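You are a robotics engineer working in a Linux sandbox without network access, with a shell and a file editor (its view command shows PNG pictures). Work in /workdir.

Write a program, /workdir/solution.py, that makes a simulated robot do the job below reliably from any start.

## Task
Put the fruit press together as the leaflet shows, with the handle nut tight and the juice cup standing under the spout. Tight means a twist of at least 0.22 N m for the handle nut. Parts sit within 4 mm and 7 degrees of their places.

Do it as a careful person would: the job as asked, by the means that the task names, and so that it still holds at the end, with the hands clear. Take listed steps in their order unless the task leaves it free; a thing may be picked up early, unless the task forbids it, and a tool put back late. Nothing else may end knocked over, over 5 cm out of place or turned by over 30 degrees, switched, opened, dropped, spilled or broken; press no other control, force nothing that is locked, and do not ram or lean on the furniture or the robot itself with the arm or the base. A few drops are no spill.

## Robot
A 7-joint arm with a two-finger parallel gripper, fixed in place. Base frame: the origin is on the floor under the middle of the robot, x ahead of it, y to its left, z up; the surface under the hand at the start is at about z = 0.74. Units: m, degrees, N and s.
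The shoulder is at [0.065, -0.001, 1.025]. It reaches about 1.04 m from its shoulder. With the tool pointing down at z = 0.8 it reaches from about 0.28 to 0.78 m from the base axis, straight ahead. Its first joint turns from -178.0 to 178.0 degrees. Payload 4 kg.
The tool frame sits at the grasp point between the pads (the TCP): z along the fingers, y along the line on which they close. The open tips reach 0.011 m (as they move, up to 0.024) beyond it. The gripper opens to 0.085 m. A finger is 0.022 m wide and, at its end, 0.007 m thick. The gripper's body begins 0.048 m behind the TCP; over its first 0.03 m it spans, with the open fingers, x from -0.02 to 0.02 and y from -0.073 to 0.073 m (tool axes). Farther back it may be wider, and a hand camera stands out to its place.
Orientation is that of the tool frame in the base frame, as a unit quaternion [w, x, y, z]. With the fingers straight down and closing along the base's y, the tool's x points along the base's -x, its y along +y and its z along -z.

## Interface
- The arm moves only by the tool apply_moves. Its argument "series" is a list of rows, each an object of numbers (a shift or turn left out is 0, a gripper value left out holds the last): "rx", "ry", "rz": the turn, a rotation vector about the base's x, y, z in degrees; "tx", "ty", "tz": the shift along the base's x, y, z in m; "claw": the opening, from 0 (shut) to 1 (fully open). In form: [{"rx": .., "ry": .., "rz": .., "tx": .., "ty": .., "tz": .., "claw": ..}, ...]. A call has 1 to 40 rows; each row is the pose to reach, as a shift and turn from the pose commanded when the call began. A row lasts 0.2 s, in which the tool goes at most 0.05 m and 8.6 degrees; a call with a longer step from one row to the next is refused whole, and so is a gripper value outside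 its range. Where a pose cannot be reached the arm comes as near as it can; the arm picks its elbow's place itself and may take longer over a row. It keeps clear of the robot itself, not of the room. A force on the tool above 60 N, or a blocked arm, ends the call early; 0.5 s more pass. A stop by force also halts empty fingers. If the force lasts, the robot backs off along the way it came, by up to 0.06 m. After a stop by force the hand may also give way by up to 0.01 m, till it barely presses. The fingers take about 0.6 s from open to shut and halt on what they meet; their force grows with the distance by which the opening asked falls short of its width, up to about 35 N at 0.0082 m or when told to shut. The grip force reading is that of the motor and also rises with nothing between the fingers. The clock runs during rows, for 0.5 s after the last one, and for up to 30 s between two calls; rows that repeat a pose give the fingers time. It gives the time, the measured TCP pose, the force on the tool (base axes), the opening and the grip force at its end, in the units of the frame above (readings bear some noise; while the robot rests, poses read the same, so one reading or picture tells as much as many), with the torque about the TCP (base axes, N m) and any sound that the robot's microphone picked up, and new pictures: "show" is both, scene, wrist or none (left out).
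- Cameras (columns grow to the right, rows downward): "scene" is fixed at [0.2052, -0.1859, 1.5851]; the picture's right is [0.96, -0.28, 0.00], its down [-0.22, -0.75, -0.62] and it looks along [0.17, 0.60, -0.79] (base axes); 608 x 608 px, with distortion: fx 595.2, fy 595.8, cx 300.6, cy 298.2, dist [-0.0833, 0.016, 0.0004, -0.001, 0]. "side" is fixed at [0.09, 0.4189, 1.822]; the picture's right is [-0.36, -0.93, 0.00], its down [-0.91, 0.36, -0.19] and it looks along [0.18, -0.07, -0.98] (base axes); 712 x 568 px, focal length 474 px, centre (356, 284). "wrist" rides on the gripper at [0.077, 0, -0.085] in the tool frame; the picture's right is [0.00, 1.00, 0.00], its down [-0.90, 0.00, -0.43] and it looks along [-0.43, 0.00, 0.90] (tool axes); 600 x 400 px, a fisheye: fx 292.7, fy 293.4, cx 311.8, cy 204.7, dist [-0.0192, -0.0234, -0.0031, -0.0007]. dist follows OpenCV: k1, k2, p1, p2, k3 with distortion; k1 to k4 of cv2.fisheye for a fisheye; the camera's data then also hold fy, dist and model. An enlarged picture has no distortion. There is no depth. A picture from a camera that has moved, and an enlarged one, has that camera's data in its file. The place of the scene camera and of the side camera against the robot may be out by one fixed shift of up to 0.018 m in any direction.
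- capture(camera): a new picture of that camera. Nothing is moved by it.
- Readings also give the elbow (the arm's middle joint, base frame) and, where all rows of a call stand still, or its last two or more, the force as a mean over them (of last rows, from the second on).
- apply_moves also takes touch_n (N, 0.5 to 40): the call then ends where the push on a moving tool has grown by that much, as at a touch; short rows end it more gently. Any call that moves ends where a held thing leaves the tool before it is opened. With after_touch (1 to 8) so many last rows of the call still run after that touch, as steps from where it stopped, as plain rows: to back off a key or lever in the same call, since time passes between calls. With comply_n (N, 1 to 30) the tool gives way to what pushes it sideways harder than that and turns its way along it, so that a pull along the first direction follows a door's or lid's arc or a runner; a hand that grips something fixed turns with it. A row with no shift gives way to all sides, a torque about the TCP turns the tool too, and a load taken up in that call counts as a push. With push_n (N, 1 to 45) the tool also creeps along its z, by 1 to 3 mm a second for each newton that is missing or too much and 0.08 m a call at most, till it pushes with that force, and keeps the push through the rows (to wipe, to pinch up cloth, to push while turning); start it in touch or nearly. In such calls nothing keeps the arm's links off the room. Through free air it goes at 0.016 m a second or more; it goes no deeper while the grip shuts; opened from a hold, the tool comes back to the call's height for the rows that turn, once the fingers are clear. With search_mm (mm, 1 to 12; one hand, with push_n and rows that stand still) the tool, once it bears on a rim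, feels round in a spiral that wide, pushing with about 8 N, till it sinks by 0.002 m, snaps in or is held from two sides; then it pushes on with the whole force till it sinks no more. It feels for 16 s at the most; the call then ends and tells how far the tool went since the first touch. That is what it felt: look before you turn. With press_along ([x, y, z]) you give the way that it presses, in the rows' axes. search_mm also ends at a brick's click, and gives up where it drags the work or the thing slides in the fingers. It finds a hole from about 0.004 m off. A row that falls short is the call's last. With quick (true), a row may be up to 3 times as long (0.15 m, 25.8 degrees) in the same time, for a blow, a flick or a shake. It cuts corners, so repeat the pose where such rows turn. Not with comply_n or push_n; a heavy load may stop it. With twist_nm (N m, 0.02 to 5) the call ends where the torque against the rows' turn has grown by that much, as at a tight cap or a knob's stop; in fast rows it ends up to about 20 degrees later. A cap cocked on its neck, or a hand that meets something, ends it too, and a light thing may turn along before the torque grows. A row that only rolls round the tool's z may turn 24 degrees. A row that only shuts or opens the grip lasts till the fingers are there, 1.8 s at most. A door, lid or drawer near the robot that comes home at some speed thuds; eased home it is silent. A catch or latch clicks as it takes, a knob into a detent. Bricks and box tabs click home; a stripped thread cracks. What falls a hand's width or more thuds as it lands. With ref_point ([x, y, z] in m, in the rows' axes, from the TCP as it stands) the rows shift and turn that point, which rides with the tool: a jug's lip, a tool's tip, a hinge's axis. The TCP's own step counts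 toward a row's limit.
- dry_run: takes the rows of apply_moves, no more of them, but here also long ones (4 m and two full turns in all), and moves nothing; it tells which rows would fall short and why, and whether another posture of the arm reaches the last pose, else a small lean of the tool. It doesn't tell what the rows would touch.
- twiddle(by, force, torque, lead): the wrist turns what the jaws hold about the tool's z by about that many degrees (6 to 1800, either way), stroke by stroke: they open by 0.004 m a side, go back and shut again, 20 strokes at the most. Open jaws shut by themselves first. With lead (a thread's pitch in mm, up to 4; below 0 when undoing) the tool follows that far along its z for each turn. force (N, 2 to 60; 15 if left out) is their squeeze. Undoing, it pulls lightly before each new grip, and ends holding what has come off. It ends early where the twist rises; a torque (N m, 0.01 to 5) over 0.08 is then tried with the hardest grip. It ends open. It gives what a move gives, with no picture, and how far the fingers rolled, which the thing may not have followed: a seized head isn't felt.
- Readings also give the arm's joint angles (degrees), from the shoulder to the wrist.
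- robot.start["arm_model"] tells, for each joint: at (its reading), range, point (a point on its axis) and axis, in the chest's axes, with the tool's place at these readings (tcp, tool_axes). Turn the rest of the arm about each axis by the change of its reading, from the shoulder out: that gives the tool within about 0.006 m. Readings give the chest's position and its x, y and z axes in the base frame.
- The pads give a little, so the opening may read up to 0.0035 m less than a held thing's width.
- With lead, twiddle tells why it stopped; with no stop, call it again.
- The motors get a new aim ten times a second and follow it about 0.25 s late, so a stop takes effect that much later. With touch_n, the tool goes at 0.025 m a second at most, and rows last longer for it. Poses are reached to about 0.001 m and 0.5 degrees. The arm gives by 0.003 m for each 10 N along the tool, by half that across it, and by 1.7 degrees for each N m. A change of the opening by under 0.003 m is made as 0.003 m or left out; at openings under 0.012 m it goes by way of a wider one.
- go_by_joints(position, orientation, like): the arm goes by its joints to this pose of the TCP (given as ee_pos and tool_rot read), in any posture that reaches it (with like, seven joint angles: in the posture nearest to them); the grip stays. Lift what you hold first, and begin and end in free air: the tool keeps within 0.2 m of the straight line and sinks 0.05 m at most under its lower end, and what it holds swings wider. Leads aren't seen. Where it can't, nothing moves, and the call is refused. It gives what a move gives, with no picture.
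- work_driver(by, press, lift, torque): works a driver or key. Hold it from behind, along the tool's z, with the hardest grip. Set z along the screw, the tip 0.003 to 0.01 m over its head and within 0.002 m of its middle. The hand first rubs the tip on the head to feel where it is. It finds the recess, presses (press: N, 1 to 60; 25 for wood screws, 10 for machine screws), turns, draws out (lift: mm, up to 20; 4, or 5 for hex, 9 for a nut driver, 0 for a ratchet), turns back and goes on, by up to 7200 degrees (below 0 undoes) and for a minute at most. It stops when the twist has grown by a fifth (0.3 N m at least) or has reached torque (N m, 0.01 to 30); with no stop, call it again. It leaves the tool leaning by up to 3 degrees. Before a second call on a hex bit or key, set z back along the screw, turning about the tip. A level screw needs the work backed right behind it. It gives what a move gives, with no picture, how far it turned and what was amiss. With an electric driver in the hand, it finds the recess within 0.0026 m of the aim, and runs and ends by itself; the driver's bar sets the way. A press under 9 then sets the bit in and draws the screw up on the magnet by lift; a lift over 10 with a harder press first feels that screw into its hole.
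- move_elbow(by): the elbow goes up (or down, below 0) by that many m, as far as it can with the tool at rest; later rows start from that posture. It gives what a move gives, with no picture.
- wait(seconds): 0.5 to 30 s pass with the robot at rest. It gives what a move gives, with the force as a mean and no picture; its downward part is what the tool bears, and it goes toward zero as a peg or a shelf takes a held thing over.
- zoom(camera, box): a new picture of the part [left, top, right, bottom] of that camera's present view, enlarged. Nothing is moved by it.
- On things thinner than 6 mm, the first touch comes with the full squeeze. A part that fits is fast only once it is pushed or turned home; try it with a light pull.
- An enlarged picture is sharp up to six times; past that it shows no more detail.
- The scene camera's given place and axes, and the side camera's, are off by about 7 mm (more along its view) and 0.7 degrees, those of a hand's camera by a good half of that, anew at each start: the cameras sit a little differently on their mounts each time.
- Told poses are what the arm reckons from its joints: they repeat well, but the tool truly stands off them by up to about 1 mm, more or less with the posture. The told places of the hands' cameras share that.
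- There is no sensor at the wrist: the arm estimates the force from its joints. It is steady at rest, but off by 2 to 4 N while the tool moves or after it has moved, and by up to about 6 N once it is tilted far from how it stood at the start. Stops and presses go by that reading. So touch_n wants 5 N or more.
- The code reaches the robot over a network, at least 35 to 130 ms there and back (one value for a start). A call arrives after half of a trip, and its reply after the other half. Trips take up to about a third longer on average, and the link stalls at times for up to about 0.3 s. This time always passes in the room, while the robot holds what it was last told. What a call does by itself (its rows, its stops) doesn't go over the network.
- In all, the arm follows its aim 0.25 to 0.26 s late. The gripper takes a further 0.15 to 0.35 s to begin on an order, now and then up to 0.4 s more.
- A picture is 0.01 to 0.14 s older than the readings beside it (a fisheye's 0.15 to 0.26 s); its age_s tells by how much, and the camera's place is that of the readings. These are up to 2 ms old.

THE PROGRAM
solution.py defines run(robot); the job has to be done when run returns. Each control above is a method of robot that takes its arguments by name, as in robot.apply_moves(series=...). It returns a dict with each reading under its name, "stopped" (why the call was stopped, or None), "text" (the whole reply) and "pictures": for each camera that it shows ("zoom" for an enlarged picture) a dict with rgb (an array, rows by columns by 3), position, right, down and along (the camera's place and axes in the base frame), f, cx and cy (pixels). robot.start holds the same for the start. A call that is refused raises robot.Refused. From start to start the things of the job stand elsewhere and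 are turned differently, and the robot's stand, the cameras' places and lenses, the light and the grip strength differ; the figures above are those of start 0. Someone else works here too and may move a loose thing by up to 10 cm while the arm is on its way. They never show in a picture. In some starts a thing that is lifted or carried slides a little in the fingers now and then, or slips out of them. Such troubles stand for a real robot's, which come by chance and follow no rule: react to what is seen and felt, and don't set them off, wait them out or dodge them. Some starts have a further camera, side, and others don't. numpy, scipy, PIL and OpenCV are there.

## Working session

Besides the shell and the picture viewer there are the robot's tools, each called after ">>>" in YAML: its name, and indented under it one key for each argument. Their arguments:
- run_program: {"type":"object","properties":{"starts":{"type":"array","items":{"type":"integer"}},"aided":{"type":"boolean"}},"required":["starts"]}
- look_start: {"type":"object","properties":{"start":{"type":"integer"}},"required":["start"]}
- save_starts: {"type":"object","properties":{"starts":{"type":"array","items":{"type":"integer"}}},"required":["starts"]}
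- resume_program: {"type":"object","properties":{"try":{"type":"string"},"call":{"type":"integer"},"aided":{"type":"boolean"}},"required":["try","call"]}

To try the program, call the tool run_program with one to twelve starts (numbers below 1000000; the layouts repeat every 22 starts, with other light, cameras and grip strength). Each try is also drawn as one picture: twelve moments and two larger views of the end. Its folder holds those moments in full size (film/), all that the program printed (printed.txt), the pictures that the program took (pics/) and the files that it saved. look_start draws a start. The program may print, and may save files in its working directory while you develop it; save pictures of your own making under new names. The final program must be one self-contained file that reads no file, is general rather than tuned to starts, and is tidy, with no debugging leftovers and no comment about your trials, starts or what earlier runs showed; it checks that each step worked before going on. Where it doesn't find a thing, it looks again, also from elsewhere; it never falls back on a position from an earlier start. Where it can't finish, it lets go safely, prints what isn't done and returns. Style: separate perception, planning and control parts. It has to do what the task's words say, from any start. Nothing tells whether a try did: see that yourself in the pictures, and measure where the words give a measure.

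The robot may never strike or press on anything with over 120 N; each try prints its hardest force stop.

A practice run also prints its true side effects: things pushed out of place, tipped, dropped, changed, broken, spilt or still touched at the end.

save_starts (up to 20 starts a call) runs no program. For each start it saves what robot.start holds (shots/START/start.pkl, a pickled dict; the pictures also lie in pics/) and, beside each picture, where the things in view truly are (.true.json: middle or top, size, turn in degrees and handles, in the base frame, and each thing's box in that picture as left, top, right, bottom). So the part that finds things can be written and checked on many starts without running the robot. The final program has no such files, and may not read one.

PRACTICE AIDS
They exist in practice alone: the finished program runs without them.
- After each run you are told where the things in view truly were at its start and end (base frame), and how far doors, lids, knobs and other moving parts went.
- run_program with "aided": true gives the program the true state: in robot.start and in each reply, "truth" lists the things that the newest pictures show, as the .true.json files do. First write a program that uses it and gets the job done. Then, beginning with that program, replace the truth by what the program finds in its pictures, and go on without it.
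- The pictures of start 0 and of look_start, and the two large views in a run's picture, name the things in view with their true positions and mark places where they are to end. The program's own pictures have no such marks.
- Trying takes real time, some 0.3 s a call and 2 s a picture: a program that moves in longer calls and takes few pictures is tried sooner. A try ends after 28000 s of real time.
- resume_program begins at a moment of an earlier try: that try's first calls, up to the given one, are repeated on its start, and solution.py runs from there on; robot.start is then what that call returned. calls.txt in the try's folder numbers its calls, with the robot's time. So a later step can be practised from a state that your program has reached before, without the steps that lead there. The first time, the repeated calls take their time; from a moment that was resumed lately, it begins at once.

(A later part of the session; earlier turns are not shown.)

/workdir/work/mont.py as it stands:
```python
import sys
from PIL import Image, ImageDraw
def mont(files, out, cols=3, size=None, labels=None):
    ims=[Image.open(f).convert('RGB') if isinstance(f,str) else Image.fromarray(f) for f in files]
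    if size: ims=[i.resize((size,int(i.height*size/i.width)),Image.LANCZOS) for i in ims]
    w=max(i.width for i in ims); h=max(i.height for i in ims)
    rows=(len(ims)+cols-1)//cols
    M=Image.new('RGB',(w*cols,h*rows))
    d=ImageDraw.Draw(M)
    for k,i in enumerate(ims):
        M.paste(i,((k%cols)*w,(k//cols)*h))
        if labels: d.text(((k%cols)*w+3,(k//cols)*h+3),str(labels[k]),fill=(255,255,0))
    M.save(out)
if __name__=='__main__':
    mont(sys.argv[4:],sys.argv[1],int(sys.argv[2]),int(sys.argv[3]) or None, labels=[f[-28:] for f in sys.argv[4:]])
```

View /workdir/work/m.png

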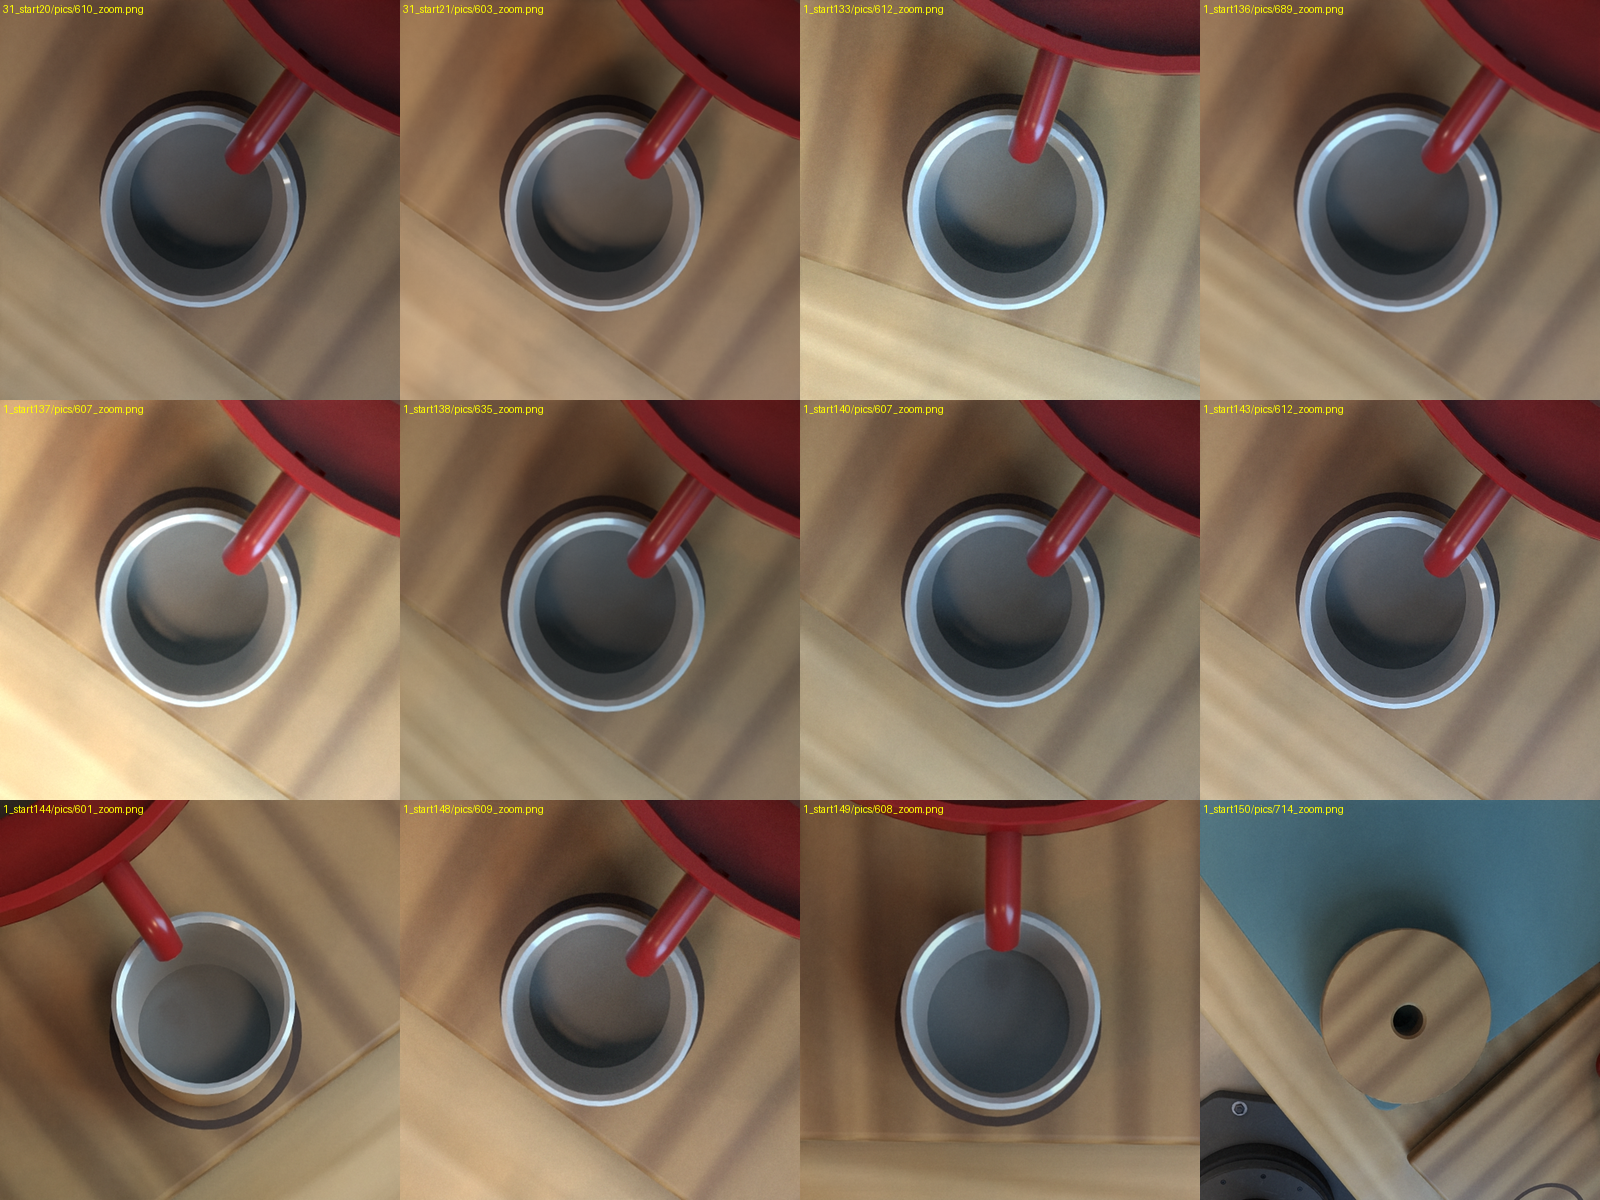

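View /workdir/work/m2.png

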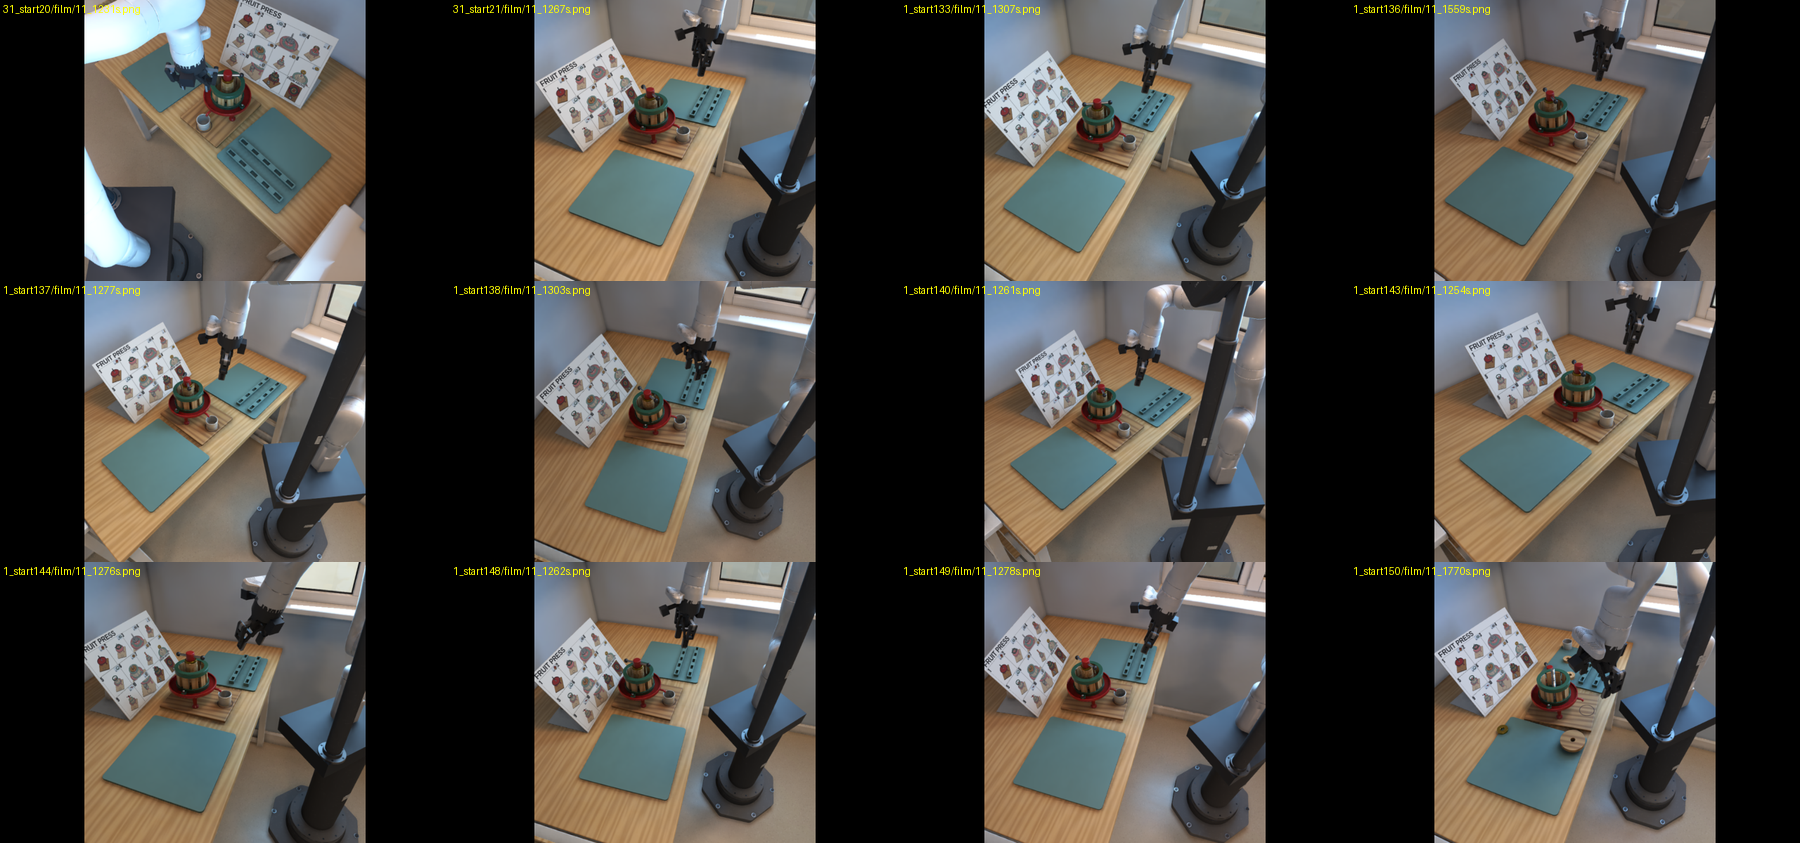

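```bash
cd /workdir; tail -42 runs/031_start20/calls.txt | cut -c1-170; echo; sed -n 185,235p runs/031_start150/calls.txt | cut -c1-170; cat work/t46.py; cat work/t45.py | head -40
```

```text
515 1134.5 s apply_moves
516 1136.3 s apply_moves
517 1144.9 s apply_moves
518 1151.8 s apply_moves
519 1153.6 s apply_moves
520 1155.4 s apply_moves
521 1156.7 s apply_moves
522 1156.8 s zoom
523 1164.1 s apply_moves
524 1168.0 s apply_moves
525 1168.1 s zoom
526 1170.9 s apply_moves
527 1171.0 s zoom
528 1175.7 s apply_moves
529 1177.2 s apply_moves
530 1184.2 s apply_moves
531 1185.6 s apply_moves
532 1187.3 s apply_moves
533 1188.7 s apply_moves
534 1188.7 s zoom
535 1193.6 s apply_moves
536 1193.6 s zoom
537 1196.1 s apply_moves
538 1198.6 s apply_moves
539 1198.7 s zoom
540 1202.1 s apply_moves
541 1204.0 s apply_moves
542 1207.1 s apply_moves
543 1211.4 s apply_moves
544 1211.5 s zoom
545 1211.9 s zoom
546 1216.0 s apply_moves
547 1216.1 s zoom
548 1216.5 s zoom
549 1219.5 s apply_moves
550 1221.8 s apply_moves
551 1222.5 s apply_moves
552 1224.3 s apply_moves
553 1227.2 s apply_moves
554 1228.8 s apply_moves
555 1228.8 s zoom
556 1231.3 s apply_moves

185 413.7 s zoom
186 424.5 s apply_moves
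187 424.6 s zoom
188 432.8 s apply_moves
189 432.9 s zoom
190 443.1 s apply_moves
191 443.2 s zoom
192 452.3 s apply_moves
193 452.4 s zoom
194 472.8 s apply_moves
195 472.9 s zoom
196 477.9 s apply_moves
197 480.9 s apply_moves
198 481.0 s zoom
199 484.0 s apply_moves
200 485.2 s apply_moves
201 488.1 s apply_moves
202 489.1 s apply_moves
203 494.5 s go_by_joints
204 495.6 s wait
205 497.6 s apply_moves
206 497.7 s zoom
207 506.7 s apply_moves
208 506.8 s zoom
209 535.5 s apply_moves
210 535.6 s zoom
211 538.5 s apply_moves
212 538.6 s zoom
213 541.4 s apply_moves
214 542.8 s apply_moves
215 545.8 s apply_moves
216 550.6 s apply_moves
217 550.7 s zoom
218 551.1 s zoom
219 553.6 s apply_moves
220 553.7 s zoom
221 557.0 s apply_moves
222 557.1 s zoom
223 557.5 s zoom
224 560.6 s apply_moves
225 560.7 s zoom
226 561.0 s zoom
227 565.6 s apply_moves
228 567.0 s apply_moves
229 569.0 s apply_moves
230 570.4 s apply_moves
231 570.5 s zoom
232 590.4 s apply_moves
233 590.5 s zoom
234 593.6 s apply_moves
235 593.7 s zoom
from t45 import *
run='031_start150'; mount,_=pickle.load(open('c150.pkl','rb'))
base=shift(.2419,.4828,.7413)@turn('z',-38.2); ring=base@shift(z=PAN_FLOOR)
slots=[ring@s.seats[0] for s in leaflet_steps() if s.shape is STAVE]
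print([ (k,(s[:2,3]*1000).round().tolist()) for k,s in enumerate(slots)])
k=int(np.argmin([np.linalg.norm(s[:2,3]-[.19,.486]) for s in slots])); print('k',k)
fs=[]
for n in (259,264,267,273,284,287,292,304,307,312,372,375,380,400,401,403,409,422):
    v=View(pic(run,n),mount); out=[]
    for j in (k-1,k,k+1):
        s=slots[j%10]; B=Item(RING,ring).solids+[x for i,o in enumerate(slots) if i!=j%10 and n>=400 for x in Item(STAVE,o).solids]
        f=locate(STAVE,s,[v],spread(2.5,1,2,2),B)
        top=moved(f.pose,UP*.075); out.append(f"r_top {np.linalg.norm(top[:2]-base[:2,3])*1000:.1f} z {top[2]*1000:.1f} s{f.support:.2f} n{f.seen:.0f}" if f.support>.55 else '-')
    print(n,' | '.join(out))
from dev import *
import json
from PIL import Image
def pic(run,n):
    d=json.load(open(f'../runs/{run}/pics/{n:03d}_zoom.json')); d['rgb']=np.array(Image.open(f'../runs/{run}/pics/{n:03d}_zoom.png').convert('RGB')); return d
def calib(run,ns):
    V=[View(pic(run,n)) for n in ns]; F=[spot_base(v,TABLE_GUESS) for v in V]
    return calibrate(V,[f.pose for f in F])
if __name__=='__main__':
    run='031_start150'; mount,fit=calib(run,[4,7,10,13]); print(desc(fit.pose),fit.support)
    pickle.dump((mount,fit.pose),open('c150.pkl','wb'))
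    for n in (209,251,273,292,312,380,401,409,422,430,438,460,468,477,511,519,527,549,557,566):
        v=View(pic(run,n),mount); f=spot_base(v,fit.pose[2,3]); print(n,desc(f.pose),round(f.support,2))
```

```bash
cd /workdir; cat src/f_plan.py
```

```text
# ======================================================================================
# Planning: the leaflet's steps, and how to hold each part for them
# ======================================================================================

@dataclass(eq=False)
class Step:
    shape: Shape
    seats: list             # where the part may end, in the anchor's frame
    entry: float            # how far above its seat it meets what guides it
    anchor: Shape = BASE    # the part of the press that the seats belong to; None for the table
    spin: bool = True       # whether it may end turned any way
    drop: float = 0.0       # how far it may slide down by itself where the hand can't follow
    slide: float = 0.0      # from how far in front of its seat it comes in sideways
    twist: float = 0.0      # how far it is turned clockwise into a thread before it is let go


def leaflet_steps():
    def on_spindle(shape, level, **options):
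        return Step(shape, [shift(z=level)], SPINDLE_TOP - level, **options)

    first_slot = shift(x=SLOT_RADIUS, z=SLOT_FLOOR) @ turn("z", 90.0)
    slots = [turn("z", 360.0 / SLOT_COUNT * k) @ first_slot for k in range(SLOT_COUNT)]
    return [Step(RING, [shift(z=PAN_FLOOR)], PIN_TOP - PAN_FLOOR, spin=False),
            on_spindle(DISC, STACK[0], drop=45 * MM),
            *(Step(STAVE, [slot], RING.height - SLOT_FLOOR, RING, spin=False) for slot in slots),
            Step(HOOP, [shift(z=SLOT_FLOOR + STAVE.height - HOOP_SKIRT)], HOOP_SKIRT, RING),
            on_spindle(PLATE, STACK[1], drop=25 * MM),
            *(on_spindle(SPACER, level, drop=15 * MM) for level in STACK[2:5]),
            on_spindle(WASHER, STACK[5], drop=8 * MM),
            on_spindle(NUT, SPINDLE_TOP - THREAD_LEAD_IN, twist=80.0),
            Step(CUP, [shift(*CUP_MARK)], 0.0, slide=22 * MM)]


PICK_ROOM, RELEASE_ROOM = 14 * MM, 8 * MM       # by so much the jaws stand wider than the part
LOOK_BACK = 70 * MM                             # so far at least the hand stands back to look at a part
LEANS = (0, 10, 20, 27, 35, 45, -15, -25, -33)  # of the tool, toward its camera side
LYING_LEANS = (0, 25, 38, 45, 52, -25, -35, -40)
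GREATEST_LEAN = 57.0
WALL_ROOM = 55 * MM                             # so far the wrist may go outside the area with the parts


@dataclass(eq=False)
class Hold:
    pose: np.ndarray        # the tool in the part's frame
    width: float
    depth: float            # how far the pads reach down over the part
    grounded: bool          # whether the tips go right down to what the part lies on
    cost: float
    kind: object            # the same for holds that are put down alike
    room: float = PICK_ROOM

    @property
    def opening(self):
        return min(self.width + self.room, OPEN_GAP)


def pinches(shape, width, lows, azimuths=range(0, 360, 15), offset=0.0, leans=LEANS, rest=np.eye(4), cost=0.0):
    """Holds on two upright faces of a part in its rest pose. The tips come down to the lows; measures in mm.

    The tool leans about the line on which the fingers close, so that the pads lie flat. Each hold
    has the middle of the pads' overlap with the part on the line that they squeeze.
    """
    height, holds = moved(rest, shape.hull)[:, 2].max(), []
    pad = np.stack(np.meshgrid(steps(-11, 11, 1), 0, steps(-37, 0, 1)), -1).reshape(-1, 3) * MM
    pad[:, 2] += tip_reach(width * MM)
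    for slant, low, side in product(leans, lows, {offset, -offset}):
        points = moved(pointing_down(0.0, slant), pad)
        lift = low * MM - points[:, 2].min()
        touching = points[points[:, 2] + lift <= height + MM]
        pose = shift(-touching[:, 0].mean(), side * MM, lift) @ pointing_down(0.0, slant)
        hold = Hold(pose, width * MM, height - low * MM, low < 1.5,
                    cost + (slant / 35) ** 2 + (slant < 0) + 135 / len(touching), object())
        for azimuth in azimuths:
            kind = object() if shape.period else hold.kind
            holds.append(replace(hold, pose=inverse(rest) @ turn("z", azimuth) @ pose, kind=kind))
    return holds + [replace(hold, room=PICK_ROOM / 2, cost=hold.cost + 2.0) for hold in holds]


def stave_holds():
    """Over the top by the faces or by the edges; for one that lies, from the side or by the ends."""
    holds = pinches(STAVE, 10, [48, 54, 60, 66], [0, 180]) + pinches(STAVE, 24, [54, 60, 66], [90, 270], cost=1.0)
    for roll, width, low in ((0, 10, 6), (90, 24, 1.3), (180, 10, 6), (270, 24, 1.3)):
        rest = STAVE.resting(turn("y", -90.0) @ turn("z", roll), 0.0)
        for along, cost in ((25, 2.0), (0, 3.0), (35, 4.0)):
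            holds += pinches(STAVE, width, [low], [0, 180], 0.0, LYING_LEANS, shift(x=along * MM) @ rest, cost)
        for aside, skew in ((0, 0), (0, 8), (0, -8), (width / 4, 0), (-width / 4, 0), (width / 2, 0), (-width / 2, 0)):
            holds += pinches(STAVE, 73, [low], [90 + skew, 270 + skew], leans=(0, 20, 35, 45, -25),
                             rest=shift(y=aside * MM) @ rest, cost=4.0 + abs(aside + skew) / 25)
    return holds


def cup_holds():
    """Across its body, whether it stands or lies."""
    lying = CUP.resting(CUP_LYING, 0.0)
    return pinches(CUP, 51.5, [20, 28]) + pinches(CUP, 50.5, [10], [0, 180], 0.0, LYING_LEANS, lying, 2.0)


@lru_cache(maxsize=None)
def holds_for(shape):
    return stave_holds() if shape is STAVE else cup_holds() if shape is CUP else pinches(shape, **{
        RING: dict(width=21.6, lows=[2], offset=52.9),
        HOOP: dict(width=16.3, lows=[3, 6], offset=54.55),
        DISC: dict(width=28, lows=[7.5, 11]),
        PLATE: dict(width=34, lows=[14.5, 18, 21]),
        SPACER: dict(width=47, lows=[2.5, 6, 9]),
        WASHER: dict(width=42, lows=[1.3]),
        NUT: dict(width=30.4, lows=[6], azimuths=[-30, -15, 0, 15, 30, 150, 165, 180, 195, 210]),
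    }[shape])


@dataclass
class Plan:
    step: Step
    hold: Hold
    seat: np.ndarray        # in the anchor's frame, turned the way that the part will end
    drop: float
    cost: float


@lru_cache(maxsize=None)
def hand_arrays(gap_mm):
    boxes = hand_boxes(gap_mm)
    return (np.array([inverse(b.pose) for b in boxes]), np.array([b.half for b in boxes]),
            np.array([b.corners for b in boxes]))


def crowding(tool, gap, cloud, table):
    """0 if every box of the hand has room, more as they come near something, infinite if one hits it."""
    inverses, halves, corners = hand_arrays(round(gap / MM))
    room = moved(tool, corners)[..., 2].min(1) - table + 2 * MM
    points = moved(inverse(tool), cloud)
    points = points[((points > corners.min((0, 1)) - 0.01) & (points < corners.max((0, 1)) + 0.01)).all(1)]
    if len(points):
        outside = np.abs(points @ inverses[:, :3, :3].transpose(0, 2, 1) + inverses[:, None, :3, 3]) - halves[:, None]
        room = np.minimum(room, np.sqrt((outside.clip(min=0.0) ** 2).sum(2).min(1)))
    wanted = np.where(np.arange(len(room)) < 2, 4 * MM, 8 * MM)
    return np.inf if room.min() <= 0.0 else float((np.maximum(1 - room / wanted, 0.0) ** 2).sum())


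def crowding_on_the_way(tool, gap, cloud, table):
    """The worst crowding on the way down to the pose along the fingers, and straight up from it."""
    return max(crowding(back(tool, height), gap, cloud, table)
               for height in np.arange(0.03, 0.2, 0.03) for back in (backed_off, raised))


def drawn_back(tool, length):
    """The pose drawn back along the fingers, but not so far that it strays much sideways."""
    return tool @ shift(z=-min(length, 0.115 / (np.sin(np.radians(lean(tool))) + 0.01)))


class Planner:
    def __init__(self, world, reach):
        self.world, self.reach = world, reach
        self.ceiling = world.table + SPINDLE_TOP + 30 * MM      # above this nothing stands near the press
        self.area = None

    def mark_area(self):
        """Between the robot, the mats and the parts there is surely no wall."""
        points = [self.reach.shoulder] + [item.hull for item in self.world.items] + [m.corners for m in self.world.mats]
        self.area = cv2.convexHull(np.float32(np.vstack(points)[:, :2]))

    def outside(self, point):
        return -np.inf if self.area is None else -cv2.pointPolygonTest(self.area, tuple(point[:2].tolist()), True)

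    def straying(self, tool):
        """By how much the wrist or the camera stands too far outside that area."""
        return max(self.outside(self.reach.wrist(tool)), self.outside(moved(tool, CAMERA_MIDDLE))) - WALL_ROOM

    def fenced(self, tool):
        """The pose moved toward the press as far as it takes to keep clear of walls."""
        inward = compass(bearing(self.world.base.centre - tool[:3, 3]))
        return shift(*1.2 * max(self.straying(tool), 0.0) * inward) @ tool

    def route(self, start, goal):
        return [self.fenced(pose) for pose in self.reach.arc(start, goal)]

    def at_hand(self, item):
        """Whether a part lies where one that belongs to the job can lie."""
        return self.reach.radius(item.centre) < 0.95 and np.linalg.norm(item.centre - self.world.base.centre) < 0.6

    def awkwardness(self, tool, retreat=0.16):
        """How hard the pose and the way back from it are for the arm, and how far the wrist strays."""
        if lean(tool) > GREATEST_LEAN or max(self.straying(tool), self.straying(drawn_back(tool, 1.4 * retreat))) > 0.0:
            return np.inf
        return (self.reach.strain(tool) + 0.3 * self.reach.strain(self.reach.within(drawn_back(tool, retreat)))
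                + max(self.outside(self.reach.wrist(tool)) / 0.06 + 0.5, 0.0) ** 2 + max(lean(tool) - 45.0, 0.0) / 6)

    def anchor_pose(self, step):
        return self.world.anchor(step.anchor).pose if step.anchor else np.eye(4)

    def next_step(self, to_do):
        """The leaflet's next step. The staves go in from the far side, which needs the most room."""
        if to_do[0].shape is not STAVE:
            return to_do[0]
        return max((step for step in to_do if step.shape is STAVE),
                   key=lambda step: self.reach.radius((self.anchor_pose(step) @ step.seats[0])[:3, 3]))

    def lateness(self, item):
        """Of like parts the one nearest to the press goes first, unless it has been hard to grip."""
        misses = sum(np.linalg.norm(miss[:3, 3] - item.centre) < 35 * MM for miss in self.world.misses)
        return max(misses - 1, 0), np.linalg.norm(item.centre - self.world.base.centre)

    def lowest(self, tool, load):
        """The height of the lowest point of the hand and of its load, given as points in the tool frame."""
        return moved(tool, np.vstack([*hand_arrays(20)[2], *hand_arrays(85)[2], *load]))[:, 2].min()

    def aloft(self, tool, load=()):
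        """The pose lifted to where it passes over everything."""
        return self.reach.within(raised(tool, max(self.ceiling - self.lowest(tool, load), 0.0)))

    def standoff(self, tool, load=()):
        """The pose drawn back along the fingers to that height, where the camera has the place in view."""
        back = max((self.ceiling - self.lowest(tool, load)) / -tool[2, 2], LOOK_BACK)
        return self.aloft(drawn_back(tool, back) @ shift(x=-20 * MM if len(load) else 0.0), load)

    def vantage(self, item, last_eye, seat):
        """A tool pose for a near and open view of the part, from another side than the last."""
        points, blockers = item.hull[::len(item.hull) // 30 + 1], self.world.blockers(item.centre, without=item)

        def cost(tool):
            eye = moved(tool, seat[:3, 3])
            hidden = np.any([solid.cuts(points, eye, -MM) for solid in blockers] or [[False]], axis=0).mean()
            parallax = min(angle_between(eye - item.centre, last_eye - item.centre), 25.0)
            return self.awkwardness(tool, 0.0) + 4 * hidden - parallax / 12

        eyes = [np.r_[item.centre[:2], self.ceiling + 0.11] + 0.08 * compass(side) for side in range(0, 360, 30)]
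        return min((self.aloft(self.reach.viewpoint(eye, item.centre, seat)) for eye in eyes), key=cost)

    def way_from_under_pan(self, item):
        """The sideways shift after which a part can be lifted past the pan."""
        centre = self.world.base.centre
        inset = BASE.radius + 6 * MM - np.linalg.norm((item.hull - centre)[:, :2], axis=1).min()
        below = item.hull[:, 2].min() < self.world.table + PAN_FLOOR / 2
        return 1.3 * max(inset, 0.0) * below * compass(bearing(item.centre - centre))

    def placing(self, step, hold, cloud=None, limit=np.inf):
        """The best way to put down a part that is held so, or None if there is none under the cost limit."""
        anchor, best = self.anchor_pose(step), None
        yaws = np.arange(0.0, 360.0, 18.0) - heading(hold.pose) if step.spin else (0.0, 180.0)
        options = []
        for seat in (seat @ turn("z", yaw) for seat in step.seats for yaw in yaws):
            tool = anchor @ seat @ hold.pose
            cost = self.awkwardness(tool) + self.reach.strain(raised(tool, step.entry + 0.015))
            if step.twist:
                cost += sum(self.awkwardness(anchor @ seat @ turn("z", -share * step.twist) @ hold.pose, LOOK_BACK) / 2
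                            for share in (0.5, 1.0))
            options.append((cost, seat))
        for base_cost, seat in sorted(options, key=lambda option: option[0]):
            tool = anchor @ seat @ hold.pose
            for drop in np.arange(0.0, step.drop + 1e-6, 4 * MM):
                cost = base_cost + drop / (8 * MM)
                if cost >= limit:
                    break
                points = self.world.cloud(tool[:3, 3]) if cloud is None else cloud
                for gap in (hold.width, hold.width + RELEASE_ROOM):
                    cost += crowding(raised(tool, drop), gap, points, self.world.table) / 2 if cost < limit else 0.0
                if cost < limit:
                    best, limit = Plan(step, hold, seat, drop, cost), cost
        return best

    def transfer(self, item, step, present):
        """The best way to take the part from where it lies to the step's seat, or None."""
        world, options = self.world, []
        for hold in holds_for(item.shape):
            tool = item.pose @ hold.pose
            again = sum((tool[:3, 1] @ miss[:3, 1]) ** 8 / (1 + (distance(tool, miss) / (15 * MM)) ** 4)
                        for miss in world.misses)
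            if lean(tool) < GREATEST_LEAN and again < 1.4:
                swing = turn_between(present, tool) / 360.0
                options.append((hold.cost + self.awkwardness(tool) + 3.0 * again + swing, hold))
        around, itself = world.cloud(item.centre, without=item), moved(item.pose, item.shape.cloud)
        tall = around[around[:, 2] > world.table + 0.1]
        at_seat = world.cloud((self.anchor_pose(step) @ step.seats[0])[:3, 3], without=item) if step.anchor else None
        best, limit, placings = None, np.inf, {}
        for cost, hold in sorted(options, key=lambda option: option[0]):
            if cost >= limit:
                break
            if hold.kind not in placings:
                placings[hold.kind] = self.placing(step, hold, at_seat, limit - cost)
            placing = placings[hold.kind]
            if placing is None or cost + placing.cost >= limit:
                continue
            tool = item.pose @ hold.pose
            cost += placing.cost + crowding(tool, hold.opening, np.vstack([around, itself]), world.table)
            cost += crowding_on_the_way(tool, hold.opening, tall, world.table) if cost < limit else 0.0
            if cost < limit and np.isfinite(crowding(tool, hold.width, around, world.table)):
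                seat = placing.seat @ turn("z", heading(placing.hold.pose) - heading(hold.pose))
                best, limit = Plan(step, hold, seat, placing.drop, cost), cost
        return best

    def fetching(self, item, step, present):
        """The plan that takes the part to the step's seat or, failing that, to where it can be taken anew."""
        for goal in chain([step] * (step.shape is item.shape), self.parkings(item.shape)):
            options = [(self.transfer(replace(item, pose=pose), goal, present), pose) for pose in item.descriptions()]
            if any(plan for plan, _ in options):
                plan, item.pose = min(options, key=lambda option: option[0].cost if option[0] else np.inf)
                return plan
        return None

    def stroke(self, nut):
        """The best way to turn the nut farther down the spindle in one go, or None."""
        cloud, options = self.world.cloud(nut.centre), []
        for hold in holds_for(NUT):
            costs = []
            while len(costs) < 28 and sum(costs[-1:]) < np.inf:
                costs.append(self.awkwardness(nut.pose @ turn("z", -10.0 * len(costs)) @ hold.pose, LOOK_BACK))
            options += [(max(costs[:count + 1]) + lean(hold.pose) / 25 - count / 8, 10.0 * count, hold)
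                        for count in range(1, len(costs))]
        for cost, twist, hold in sorted(options, key=lambda option: option[0]):
            if cost + crowding(nut.pose @ hold.pose, hold.opening, cloud, self.world.table) < np.inf:
                return Plan(Step(NUT, [], 0.0, twist=twist), hold, nut.pose, 0.0, cost)
        return None

    def righting(self, shape, pose):
        """How hard it is to take a part that lies in the pose in such a way that it can be stood up."""
        cloud = self.world.cloud(pose[:3, 3])
        options = [(self.awkwardness(pose @ hold.pose), hold) for hold in holds_for(shape)
                   if lean(hold.pose) < GREATEST_LEAN and hold.room == PICK_ROOM]
        for cost, hold in sorted(options, key=lambda option: option[0]):
            if cost == np.inf or crowding(pose @ hold.pose, hold.opening, cloud, self.world.table) < 0.5:
                return cost
        return np.inf

    def parkings(self, shape):
        """Steps that set a part down on a free spot, to take it anew: upright, or else lying in a handier way."""
        needed, spots = max(shape.radius, shape.height / 2) + 10 * MM, []
        for spot, room in sorted(self.world.free_spots(), key=lambda pair: -pair[1]):
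            if room > needed and len(spots) < 4 and all(distance(shift(*spot), other) > 0.09 for other in spots):
                spots.append(shift(*spot))
        if spots:
            yield Step(shape, spots, 10 * MM, anchor=None)
        if spots and shape in (STAVE, CUP):
            sides = [turn("y", -90.0) @ turn("z", roll) for roll in (0.0, 90.0)] if shape is STAVE else [CUP_LYING]
            seats = [spot @ shape.resting(turn("z", self.reach.azimuth(spot[:3, 3]) + aside) @ side, 0.0)
                     for spot, aside, side in product(spots, range(-100, 101, 20), sides)]
            costs = np.array([self.righting(shape, seat) for seat in seats])
            yield Step(shape, list(compress(seats, costs < costs.min() + 3.0)), 10 * MM, anchor=None, spin=False)
```

```bash
cd /workdir; cat src/d_find.py; cat src/g_arm.py
```

```text
# ======================================================================================
# Perception: finding things, and keeping track of them
# ======================================================================================

TABLE_GUESS = 0.74
CONVINCING = 0.45       # support above which a fit near an expected pose is believed

TINTS = {
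    "": lambda light, a, b: True,
    "red": lambda light, a, b: (a > 16) & (a > 0.9 * b) & (b > 0),
    "warm": lambda light, a, b: (a > -0.08 * light) & ((a < 0.8 * b) & (b > 4) | (light > 62)),     # or in glare
    "grey": lambda light, a, b: (np.abs(a) < 7) & (b < 11),
    "teal": lambda light, a, b: (a < -0.12 * light) & (b < -0.3 * a),
    "pale": lambda light, a, b: (light > 35) & (a > -0.09 * light) & (b < 0.12 * light),
}


def tinted(tint, lab):
    return TINTS[tint](*np.moveaxis(lab, -1, 0))


@dataclass(eq=False)
class Item:
    shape: Shape
    pose: np.ndarray
    quality: float = 1.0

    @property
    def centre(self):
        return moved(self.pose, self.shape.middle)

    @property
    def hull(self):
        return moved(self.pose, self.shape.hull)

    @property
    def solids(self):
        return [solid.at(self.pose) for solid in self.shape.solids]

    @property
    def end_for_end(self):
        return self.pose @ shift(z=self.shape.height) @ turn("y", 180.0)

    def descriptions(self):
        """The poses to plan with. Either end of a lying stave may count as its top; a round part may roll."""
        if tilt(self.pose) < 30.0:
            return [self.pose]
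        if self.shape.period:
            return [self.pose, self.end_for_end] if self.shape is STAVE else [self.pose]
        return [self.pose @ turn("z", bearing(self.pose[2, :2]))]

    def overlaps(self, other):
        return np.linalg.norm(self.centre - other.centre) < 0.8 * (self.shape.radius + other.shape.radius)


def red_pan(view, table):
    """Roughly where the press's red pan stands, or None if the view shows no such patch."""
    count, _, stats, middles = cv2.connectedComponentsWithStats(tinted("red", view.lab).astype(np.uint8))
    if count < 2:
        return None
    largest = stats[1:, cv2.CC_STAT_AREA].argmax() + 1
    point = view.on_level(middles[largest], table + PAN_FLOOR)
    return point if stats[largest, cv2.CC_STAT_AREA] * view.pixel_size(point) ** 2 > (60 * MM) ** 2 else None


def spot_base(view, table, mounted=()):
    """The best fit of the press base anywhere in the view; mounted are the solids on it, in its frame."""
    rims = np.vstack(BASE.edges[:2])[::2]
    guesses = [guess for _, pose in TopView.whole(view, table + PAN_FLOOR).spot(rims, [shift(z=table)], 1)
               for guess in best_yaw(BASE, pose, view, 4)]
    fits = [locate(BASE, guess, [view], spread(3, 6, 0.3, 2), [solid.at(guess) for solid in mounted], tries=1)
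            for guess in guesses]
    return max(fits, key=lambda fit: fit.support, default=Fit(np.eye(4), 0.0))


def top_outline(shape, pose):
    """Some of the edges that show from straight above. The ring's slots are left out, so any turn of it will do."""
    if shape is RING:
        return np.vstack(shape.edges[:2])[::2]
    eye = moved(inverse(pose), pose[:3, 3] + UP)
    edges = shape.outline(eye)
    shown = ~np.any([solid.cuts(edges[:, :3], eye, -0.4 * MM) for solid in shape.solids], axis=0)
    edges = edges[shown & (moved(pose, edges[:, :3])[:, 2] > moved(pose, shape.hull)[:, 2].min() + 3 * MM)]
    return edges[::len(edges) // 80 + 1]


def standing(shape):
    """The turns in which a part is looked for when it stands upright."""
    return [turn("z", yaw) for yaw in np.arange(0.0, 1.0 if shape is RING else shape.period or 1.0, 9.0)]


def sightings(top, shape, turns, level, count):
    """Where the top view suggests the part, resting at the level in one of the turns: (score, item) pairs."""
    poses = [shape.resting(rotation, level) for rotation in turns]
    return [(score, Item(shape, pose)) for score, pose in top.spot(top_outline(shape, poses[0]), poses, count)]


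def judge(shape, fit, view):
    """How credible a fit is: by its edges, by how much of it shows and by its colour."""
    pixels = view.project(moved(fit.pose, shape.pivot + 0.85 * (shape.edges[0][::3, :3] - shape.pivot)))
    colour = np.median(view.sample(view.lab, pixels[None])[0], axis=0)
    shown = min(fit.seen / (0.4 * len(shape.outline(moved(inverse(fit.pose), view.eye)))), 1.0)
    return (fit.support + fit.weakest) / 2 * shown * (1.0 if tinted(shape.tint, colour) else 0.6)


def examine(item, view, scatter, blockers):
    """The sighting fitted to the view, with its quality."""
    shape = item.shape
    guess = best_yaw(shape, item.pose, view)[0] if shape is RING else item.pose
    fit = locate(shape, guess, [view], scatter, blockers, tries=1)
    return Item(shape, fit.pose, judge(shape, fit, view))


def detect(view, shapes, level, blockers=()):
    """The parts of the given shapes that the view shows standing at about that level."""
    top, found = TopView.whole(view, level + 0.02), []
    candidates = chain(*(sightings(top, shape, standing(shape), level, 2 * KIT[shape] + 1) for shape in shapes))
    for score, item in sorted(candidates, key=lambda pair: -pair[0]):
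        if score > 0.3 and not any(item.overlaps(other) and other.quality > 0.75 for other in found):
            scatter = spread(2, 2, 0.5, 5) if item.shape is STAVE else spread(2, 4, 5, 5)
            found.append(examine(item, view, scatter, blockers))
    return [item for item in found if item.quality > 0.5 and abs(item.hull[:, 2].min() - level) < 14 * MM]


def relocate(item, views, blockers, slack):
    """A known part's fit, within some mm of slack: it rests flat unless a tilted pose fits clearly better."""
    shape, side = item.shape, nearest_axis(item.pose[2, :3])
    flat = swung(item.pose, item.pose[:3, :3] @ side, UP, item.centre)
    scatter = np.r_[np.full(3, slack * MM), np.radians(1.4 * slack * np.abs(side) + 0.05)]
    fit = locate(shape, flat, views, scatter, blockers)
    if fit.support < 0.78:
        tilted = locate(shape, item.pose, views, spread(slack, slack, 1.7 * slack, 1.4 * slack), blockers)
        return tilted if tilted.support > fit.support + 0.06 else fit
    return fit


def edge_on(stave_pose, across, view):
    """Whether a free long face of a stave held across that axis is seen edge on, with both its ends on one line."""
    beside = np.abs(moved(inverse(stave_pose), view.eye)) - STAVE.solids[0].half
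    return ((np.abs(beside) < 1.5 * MM) & (across == 0))[:2].any()


def locate_held(shape, grip, view, blockers):
    """The fit of a part that the tool was last known to hold at the grip pose, in the part's frame."""
    near, far, across = spread(1.2, 1.2, 2.5, 2), spread(4, 5, 9, 5), nearest_axis(grip[:3, 1])
    if shape is STAVE:      # with its faces flat on the pads it can do little but slide and swivel between them
        grip = shift(*across * (across @ (shape.middle - grip[:3, 3]))) @ swung(grip, grip[:3, 1], across, grip[:3, 3])
        fixed = np.r_[across != 0, across == 0]
        near, far = (np.where(fixed, spread(0.8, 0.8, 0.8, 0.8), scatter) for scatter in (near, far))
    guess = view.tool @ inverse(grip)
    fit = locate(shape, guess, [view], near, blockers)
    if fit.support < 0.7:
        slid = locate(shape, guess, [view], far, blockers)
        fit = slid if slid.support > fit.support + 0.05 else fit
    if shape is STAVE and edge_on(fit.pose, across, view):      # one line counted twice is no proof of a swivel
        return locate(shape, guess, [view], np.minimum(far, spread(2.0, 3.0, 0.3, 0.3)), blockers)
    return fit


def sits_as(item, fit):
    """Whether the fit shows the part upright in the place where it belongs."""
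    offset = (moved(fit.pose, item.shape.middle) - item.centre) * [1.0, 1.0, 0.7]     # height is the least certain
    return fit.support > 0.5 and np.linalg.norm(offset) < 3.5 * MM and tilt(fit.pose) < 6.5


def find_leaflet(views, guess):
    """The leaflet's solids, placed where they cover the most pale pixels; none if it isn't in the views."""
    across, along = np.meshgrid(np.linspace(-1.15, 1.15, 16), np.linspace(-1.2, 1.0, 14))
    points = moved(LEAFLET.pose, np.c_[0 * across.ravel(), across.ravel(), along.ravel()] * LEAFLET.half)
    signs = np.where(np.maximum(np.abs(across), np.abs(along)).ravel() <= 1.0, 1.0, -1.0)
    masks = [cv2.blur(np.where(tinted("pale", view.lab), 1.0, -1.0).astype(np.float32), (15, 15)) for view in views]
    random, best, score = np.random.default_rng(0), guess, 0.0
    for scale in (1.0, 0.4, 0.15, 0.05):
        trials = [nudged(best, change) for change in random.normal(size=(400, 6)) * spread(100, 0, 0, 15) * scale]
        placed = np.array([moved(pose, points) for pose in trials])
        scores = sum(view.sample(mask, view.project(placed).clip(-9, 9999)) @ signs for view, mask in zip(views, masks))
        if scores.max() > score:
            best, score = trials[scores.argmax()], scores.max()
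    return [LEAFLET.at(best)] if score > 0.2 * len(points) else []


def find_mats(views, world):
    """The tops of the mats that the parts are laid out on, taken a little low."""
    cell, middle, level = 2 * MM, world.base.centre, world.table + MAT_THICKNESS
    x, y = np.meshgrid(*[np.arange(value - 0.6, value + 0.6, cell) for value in middle[:2]])
    points = np.dstack([x, y, np.full(x.shape, level)])
    votes = sum(view.sample(np.where(tinted("teal", view.lab), 1.0, -1.0).astype(np.float32),
                            view.project(points).clip(-9, 9999)) for view in views)
    count, patches = cv2.connectedComponents(cv2.morphologyEx(np.uint8(votes > 0), cv2.MORPH_OPEN, np.ones((5, 5))))
    for item in world.loose_parts(RING) + world.loose_parts(HOOP):      # their green is too like the mats'
        patches[np.linalg.norm(points - item.centre, axis=2) < 1.5 * item.shape.radius] = 0
    patches = [np.float32(points[patches == label, :2]) for label in range(1, count)]
    outlines = [cv2.minAreaRect(patch) for patch in patches if len(patch) * cell ** 2 > 0.1 ** 2]
    return [Box(shift(x, y, level - 2 * MM) @ turn("z", yaw), np.r_[size, 0.0] / 2) for (x, y), size, yaw in outlines]


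class World:
    """What the robot believes about the table."""

    def __init__(self, base_pose):
        self.table = base_pose[2, 3]
        self.base = Item(BASE, levelled(base_pose, self.table))
        self.mounted, self.loose = [], []
        self.rack, self.mats, self.leaflet = [], [], []     # solids
        self.misses = []        # tool poses from which gripping has failed

    @property
    def items(self):
        return [self.base] + self.mounted + self.loose

    def anchor(self, shape):
        return next(item for item in [self.base] + self.mounted if item.shape is shape)

    def move_press(self, anchor, pose):
        """One part of the press has been seen at this pose; the rest goes with it."""
        change = pose @ inverse(anchor.pose)
        for item in [self.base] + self.mounted:
            item.pose = rigid(change @ item.pose)

    def level_press(self):
        self.move_press(self.base, levelled(self.base.pose, self.table))

    def loose_parts(self, shape):
        return [item for item in self.loose if item.shape is shape]

    def merge(self, found):
        """Take in sightings. Where they clash, or there are too many of a kind, the more credible stay."""
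        candidates, self.loose = self.loose + found, []
        for item in sorted(candidates, key=lambda item: -item.quality):
            taken = any(item.overlaps(other) for other in self.loose)
            if not taken and len(self.loose_parts(item.shape)) < KIT[item.shape]:
                self.loose.append(item)

    def has_room_for(self, item, slack):
        """Whether a part can be where it seems to be: above the table, and not inside anything known."""
        points = moved(item.pose, item.shape.cloud[::5])
        inside = np.any([points[:, 2] < self.table - slack]
                        + [solid.cuts(points, points, -slack / 2) for solid in self.blockers(item.centre)], axis=0)
        twin = any(other.shape is item.shape and np.linalg.norm(other.centre - item.centre) < 14 * MM
                   for other in self.mounted + self.loose)
        return inside.mean() < 0.12 and not twin

    def bears(self, item):
        """Whether there is anything for the part to rest on."""
        gap = cdist(item.hull, self.cloud(item.centre)).min(initial=item.hull[:, 2].min() - self.table - BOARD_TOP)
        return gap < 14 * MM

    def others(self, point, radius, without):
        items = [item for item in self.items if without is None or not np.allclose(item.centre, without.centre)]
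        return [item for item in items if np.linalg.norm((item.centre - point)[:2]) < radius + 2 * item.shape.radius]

    def blockers(self, point, without=None):
        """The solids that may hide something at the point from a camera above."""
        return [solid for item in self.others(point, 0.1, without) for solid in item.solids]

    def cloud(self, point, without=None):
        """Points on everything that a hand working at the point might hit."""
        points = [moved(item.pose, item.shape.cloud) for item in self.others(point, 0.3, without)]
        points += [solid.surface(6 * MM) for solid in self.rack + self.mats + self.leaflet]
        points = np.vstack(points + [np.zeros((0, 3))])
        return points[np.linalg.norm(points - point, axis=1) < 0.38]

    def neighbours(self, item):
        """The loose parts that leave no room for a finger beside this one."""
        near = [other for other in self.others(item.centre, 0.08, item) if other in self.loose]
        return [other for other in near if cdist(other.hull, moved(item.pose, item.shape.cloud)).min() < 25 * MM]

    def free_spots(self):
        """Places on the mats, each with the room that there is round it."""
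        for mat in self.mats:
            points = self.cloud(mat.pose[:3, 3])
            points = points[points[:, 2] > self.table + MAT_THICKNESS + MM, :2]
            for spot in Box(np.eye(4), (mat.half - 50 * MM).clip(min=0.0)).surface(25 * MM):
                spot = np.r_[moved(mat.pose, spot)[:2], self.table + MAT_THICKNESS]
                yield spot, np.linalg.norm(points - spot[:2], axis=1).min(initial=0.1)


# ======================================================================================
# Control: the arm, the gripper and the cameras
# ======================================================================================

class Arm:
    """The robot's controls in terms of tool poses."""

    def __init__(self, robot):
        self.robot, self.reach = robot, Reach(robot.start)
        self.aim, self.samples = None, 0        # the pose last commanded, and the readings behind that estimate
        self.offset, self.pairs = np.zeros(3), []       # of the told camera places against the told tool places
        self.take(robot.start)
        self.lens = robot.start["pictures"].get("wrist") or robot.capture(camera="wrist")["pictures"]["wrist"]
        self.seat = inverse(self.tool) @ camera_pose(self.lens)     # the camera on the hand, as told
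        self.mount = np.eye(4)                                      # what it is off by

    def take(self, reading, aim=None):
        """Note a reading, taken after going to the aim. Returns why the call stopped early, if it did."""
        w, x, y, z = reading["tool_rot"]
        self.told = np.array(reading["ee_pos"])
        self.tool = frame(Rotation.from_quat([x, y, z, w]).as_matrix(), self.told + self.offset)
        self.gap, self.joints = reading["finger_gap"], np.array(reading["joint angles"])
        stopped = reading.get("stopped")
        # Rows count from the commanded pose, which isn't told. The readings scatter round it.
        if aim is None or stopped or distance(aim, self.tool) > 2.5 * MM or turn_between(aim, self.tool) > 1.2:
            aim, self.samples = self.tool, 0
        self.samples += 1
        self.aim = rigid(blend(aim, self.tool, max(1 / self.samples, 0.12)))
        return stopped

    def align(self, camera):
        """Bring the readings in line with a told camera pose. Turns of the hand tell the seat from the offset."""
        self.pairs.append(np.c_[self.tool[:3, :3], np.eye(3), camera[:3, 3] - self.told])
        table = np.vstack(self.pairs + [0.2 * np.eye(3, 7, 3)])
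        self.seat[:3, 3], offset = np.linalg.lstsq(table[:, :6], table[:, 6], rcond=None)[0].reshape(2, 3)
        self.aim, self.offset = shift(*(offset - self.offset)) @ self.aim, offset
        self.tool = camera @ inverse(self.seat)

    def near(self, pose):
        return distance(self.tool, pose) < 25 * MM and turn_between(self.tool, pose) < 12.0

    def follow(self, poses, gap=None, **options):
        """Take the tool through the poses, a row each if they lie close. Returns why it stopped early, if it did."""
        poses = [pose for a, b in zip([self.aim, *poses], poses) for pose in straight(a, b, 46 * MM, 8.2)]
        while True:
            rows = []
            while poses and len(rows) < 40 and turn_between(self.aim, poses[0]) < 160.0:
                pose = poses.pop(0)
                values = np.r_[pose[:3, 3] - self.aim[:3, 3], rotation_between(self.aim, pose)]
                rows.append(dict(zip(("tx", "ty", "tz", "rx", "ry", "rz"), map(float, values))))
            if gap is not None:
                rows[0]["claw"] = float(np.clip(gap / OPEN_GAP, 0.0, 1.0))
            stopped = self.take(self.robot.apply_moves(series=rows, **options), pose)
            if stopped or not poses or not self.near(pose):
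                return stopped
            poses = straight(self.aim, poses[0], 46 * MM, 8.2) + poses[1:]

    def set_gap(self, gap):
        return self.follow([self.aim] * 2, gap)

    def feel_for_hole(self, force, width):
        """Press down and feel round in a spiral till what is held sinks."""
        self.take(self.robot.apply_moves(series=[{"tz": 0.0}] * 2, push_n=force, search_mm=width / MM,
                                         press_along=[0.0, 0.0, -1.0]))

    def unfold(self, tool):
        """Go to the pose by the joints, into the posture with the elbow up. False if that is refused."""
        x, y, z, w = map(float, Rotation.from_matrix(tool[:3, :3]).as_quat())
        try:
            self.take(self.robot.go_by_joints(position=tool[:3, 3].tolist(), orientation=[w, x, y, z],
                                              like=self.reach.posture(tool).tolist()))
        except self.robot.Refused:
            return False
        self.take(self.robot.wait(seconds=0.5))
        return True

    @property
    def eye(self):
        return moved(self.tool, self.seat[:3, 3])

    def wrist_pixels(self, points):
        """Where the points lie in the wrist camera's fisheye picture."""
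        local = moved(inverse(self.tool @ self.seat @ self.mount), points)
        angle = np.arctan2(np.linalg.norm(local[:, :2], axis=1), local[:, 2]).clip(max=1.2)
        angle = angle * np.polyval([*self.lens["dist"][::-1], 1.0], angle ** 2)
        return unit(local[:, :2]) * angle[:, None] * self.lens["f"] + [self.lens["cx"], self.lens["cy"]]

    def look(self, points, border=8 * MM):
        """An enlarged wrist picture of the points and their surroundings."""
        points = np.atleast_2d(points)
        size = np.array(self.lens["rgb"].shape[1::-1])
        pixels = self.wrist_pixels(points).clip(0, size)
        border = border / np.linalg.norm(points.mean(0) - self.eye) * self.lens["f"]
        half = int(np.clip(np.ptp(pixels, axis=0).max() / 2 + border, 50, 170))
        middle = ((pixels.min(0) + pixels.max(0)) / 2).clip(half, size - half).astype(int)
        box = [*(middle - half).tolist(), *(middle + half).tolist()]
        picture = self.robot.zoom(camera="wrist", box=box)["pictures"]["zoom"]
        self.align(camera_pose(picture))
        return View(picture, self.mount, self.tool, self.gap)

    def fixed_views(self):
        """Undistorted pictures from the cameras that stand in the room."""
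        for name, picture in self.robot.start["pictures"].items():
            if name != "wrist":
                box = [0, 0, *picture["rgb"].shape[1::-1]]
                yield View(self.robot.zoom(camera=name, box=box)["pictures"]["zoom"])
```

```bash
cd /workdir; ls runs/031_start150/pics | grep png | awk -F_ '$1>=205 && $1<=300' | tr '\n' ' '; python3 work/mont.py work/m.png 4 420 $(ls runs/031_start150/pics/*_zoom.png | awk -F/ '{n=$NF+0; if (n>=209 && n<=275) print}' | head -20)
```

```text
209_zoom.png 211_zoom.png 213_zoom.png 220_zoom.png 222_zoom.png 224_zoom.png 227_zoom.png 229_zoom.png 231_zoom.png 234_zoom.png 237_zoom.png 245_zoom.png 248_zoom.png 251_zoom.png 253_zoom.png 258_zoom.png 259_zoom.png 261_zoom.png 263_zoom.png 264_zoom.png 266_zoom.png 267_zoom.png 273_zoom.png 275_zoom.png 277_zoom.png 283_zoom.png 284_zoom.png 286_zoom.png 287_zoom.png 292_zoom.png 295_zoom.png 297_zoom.png 
```

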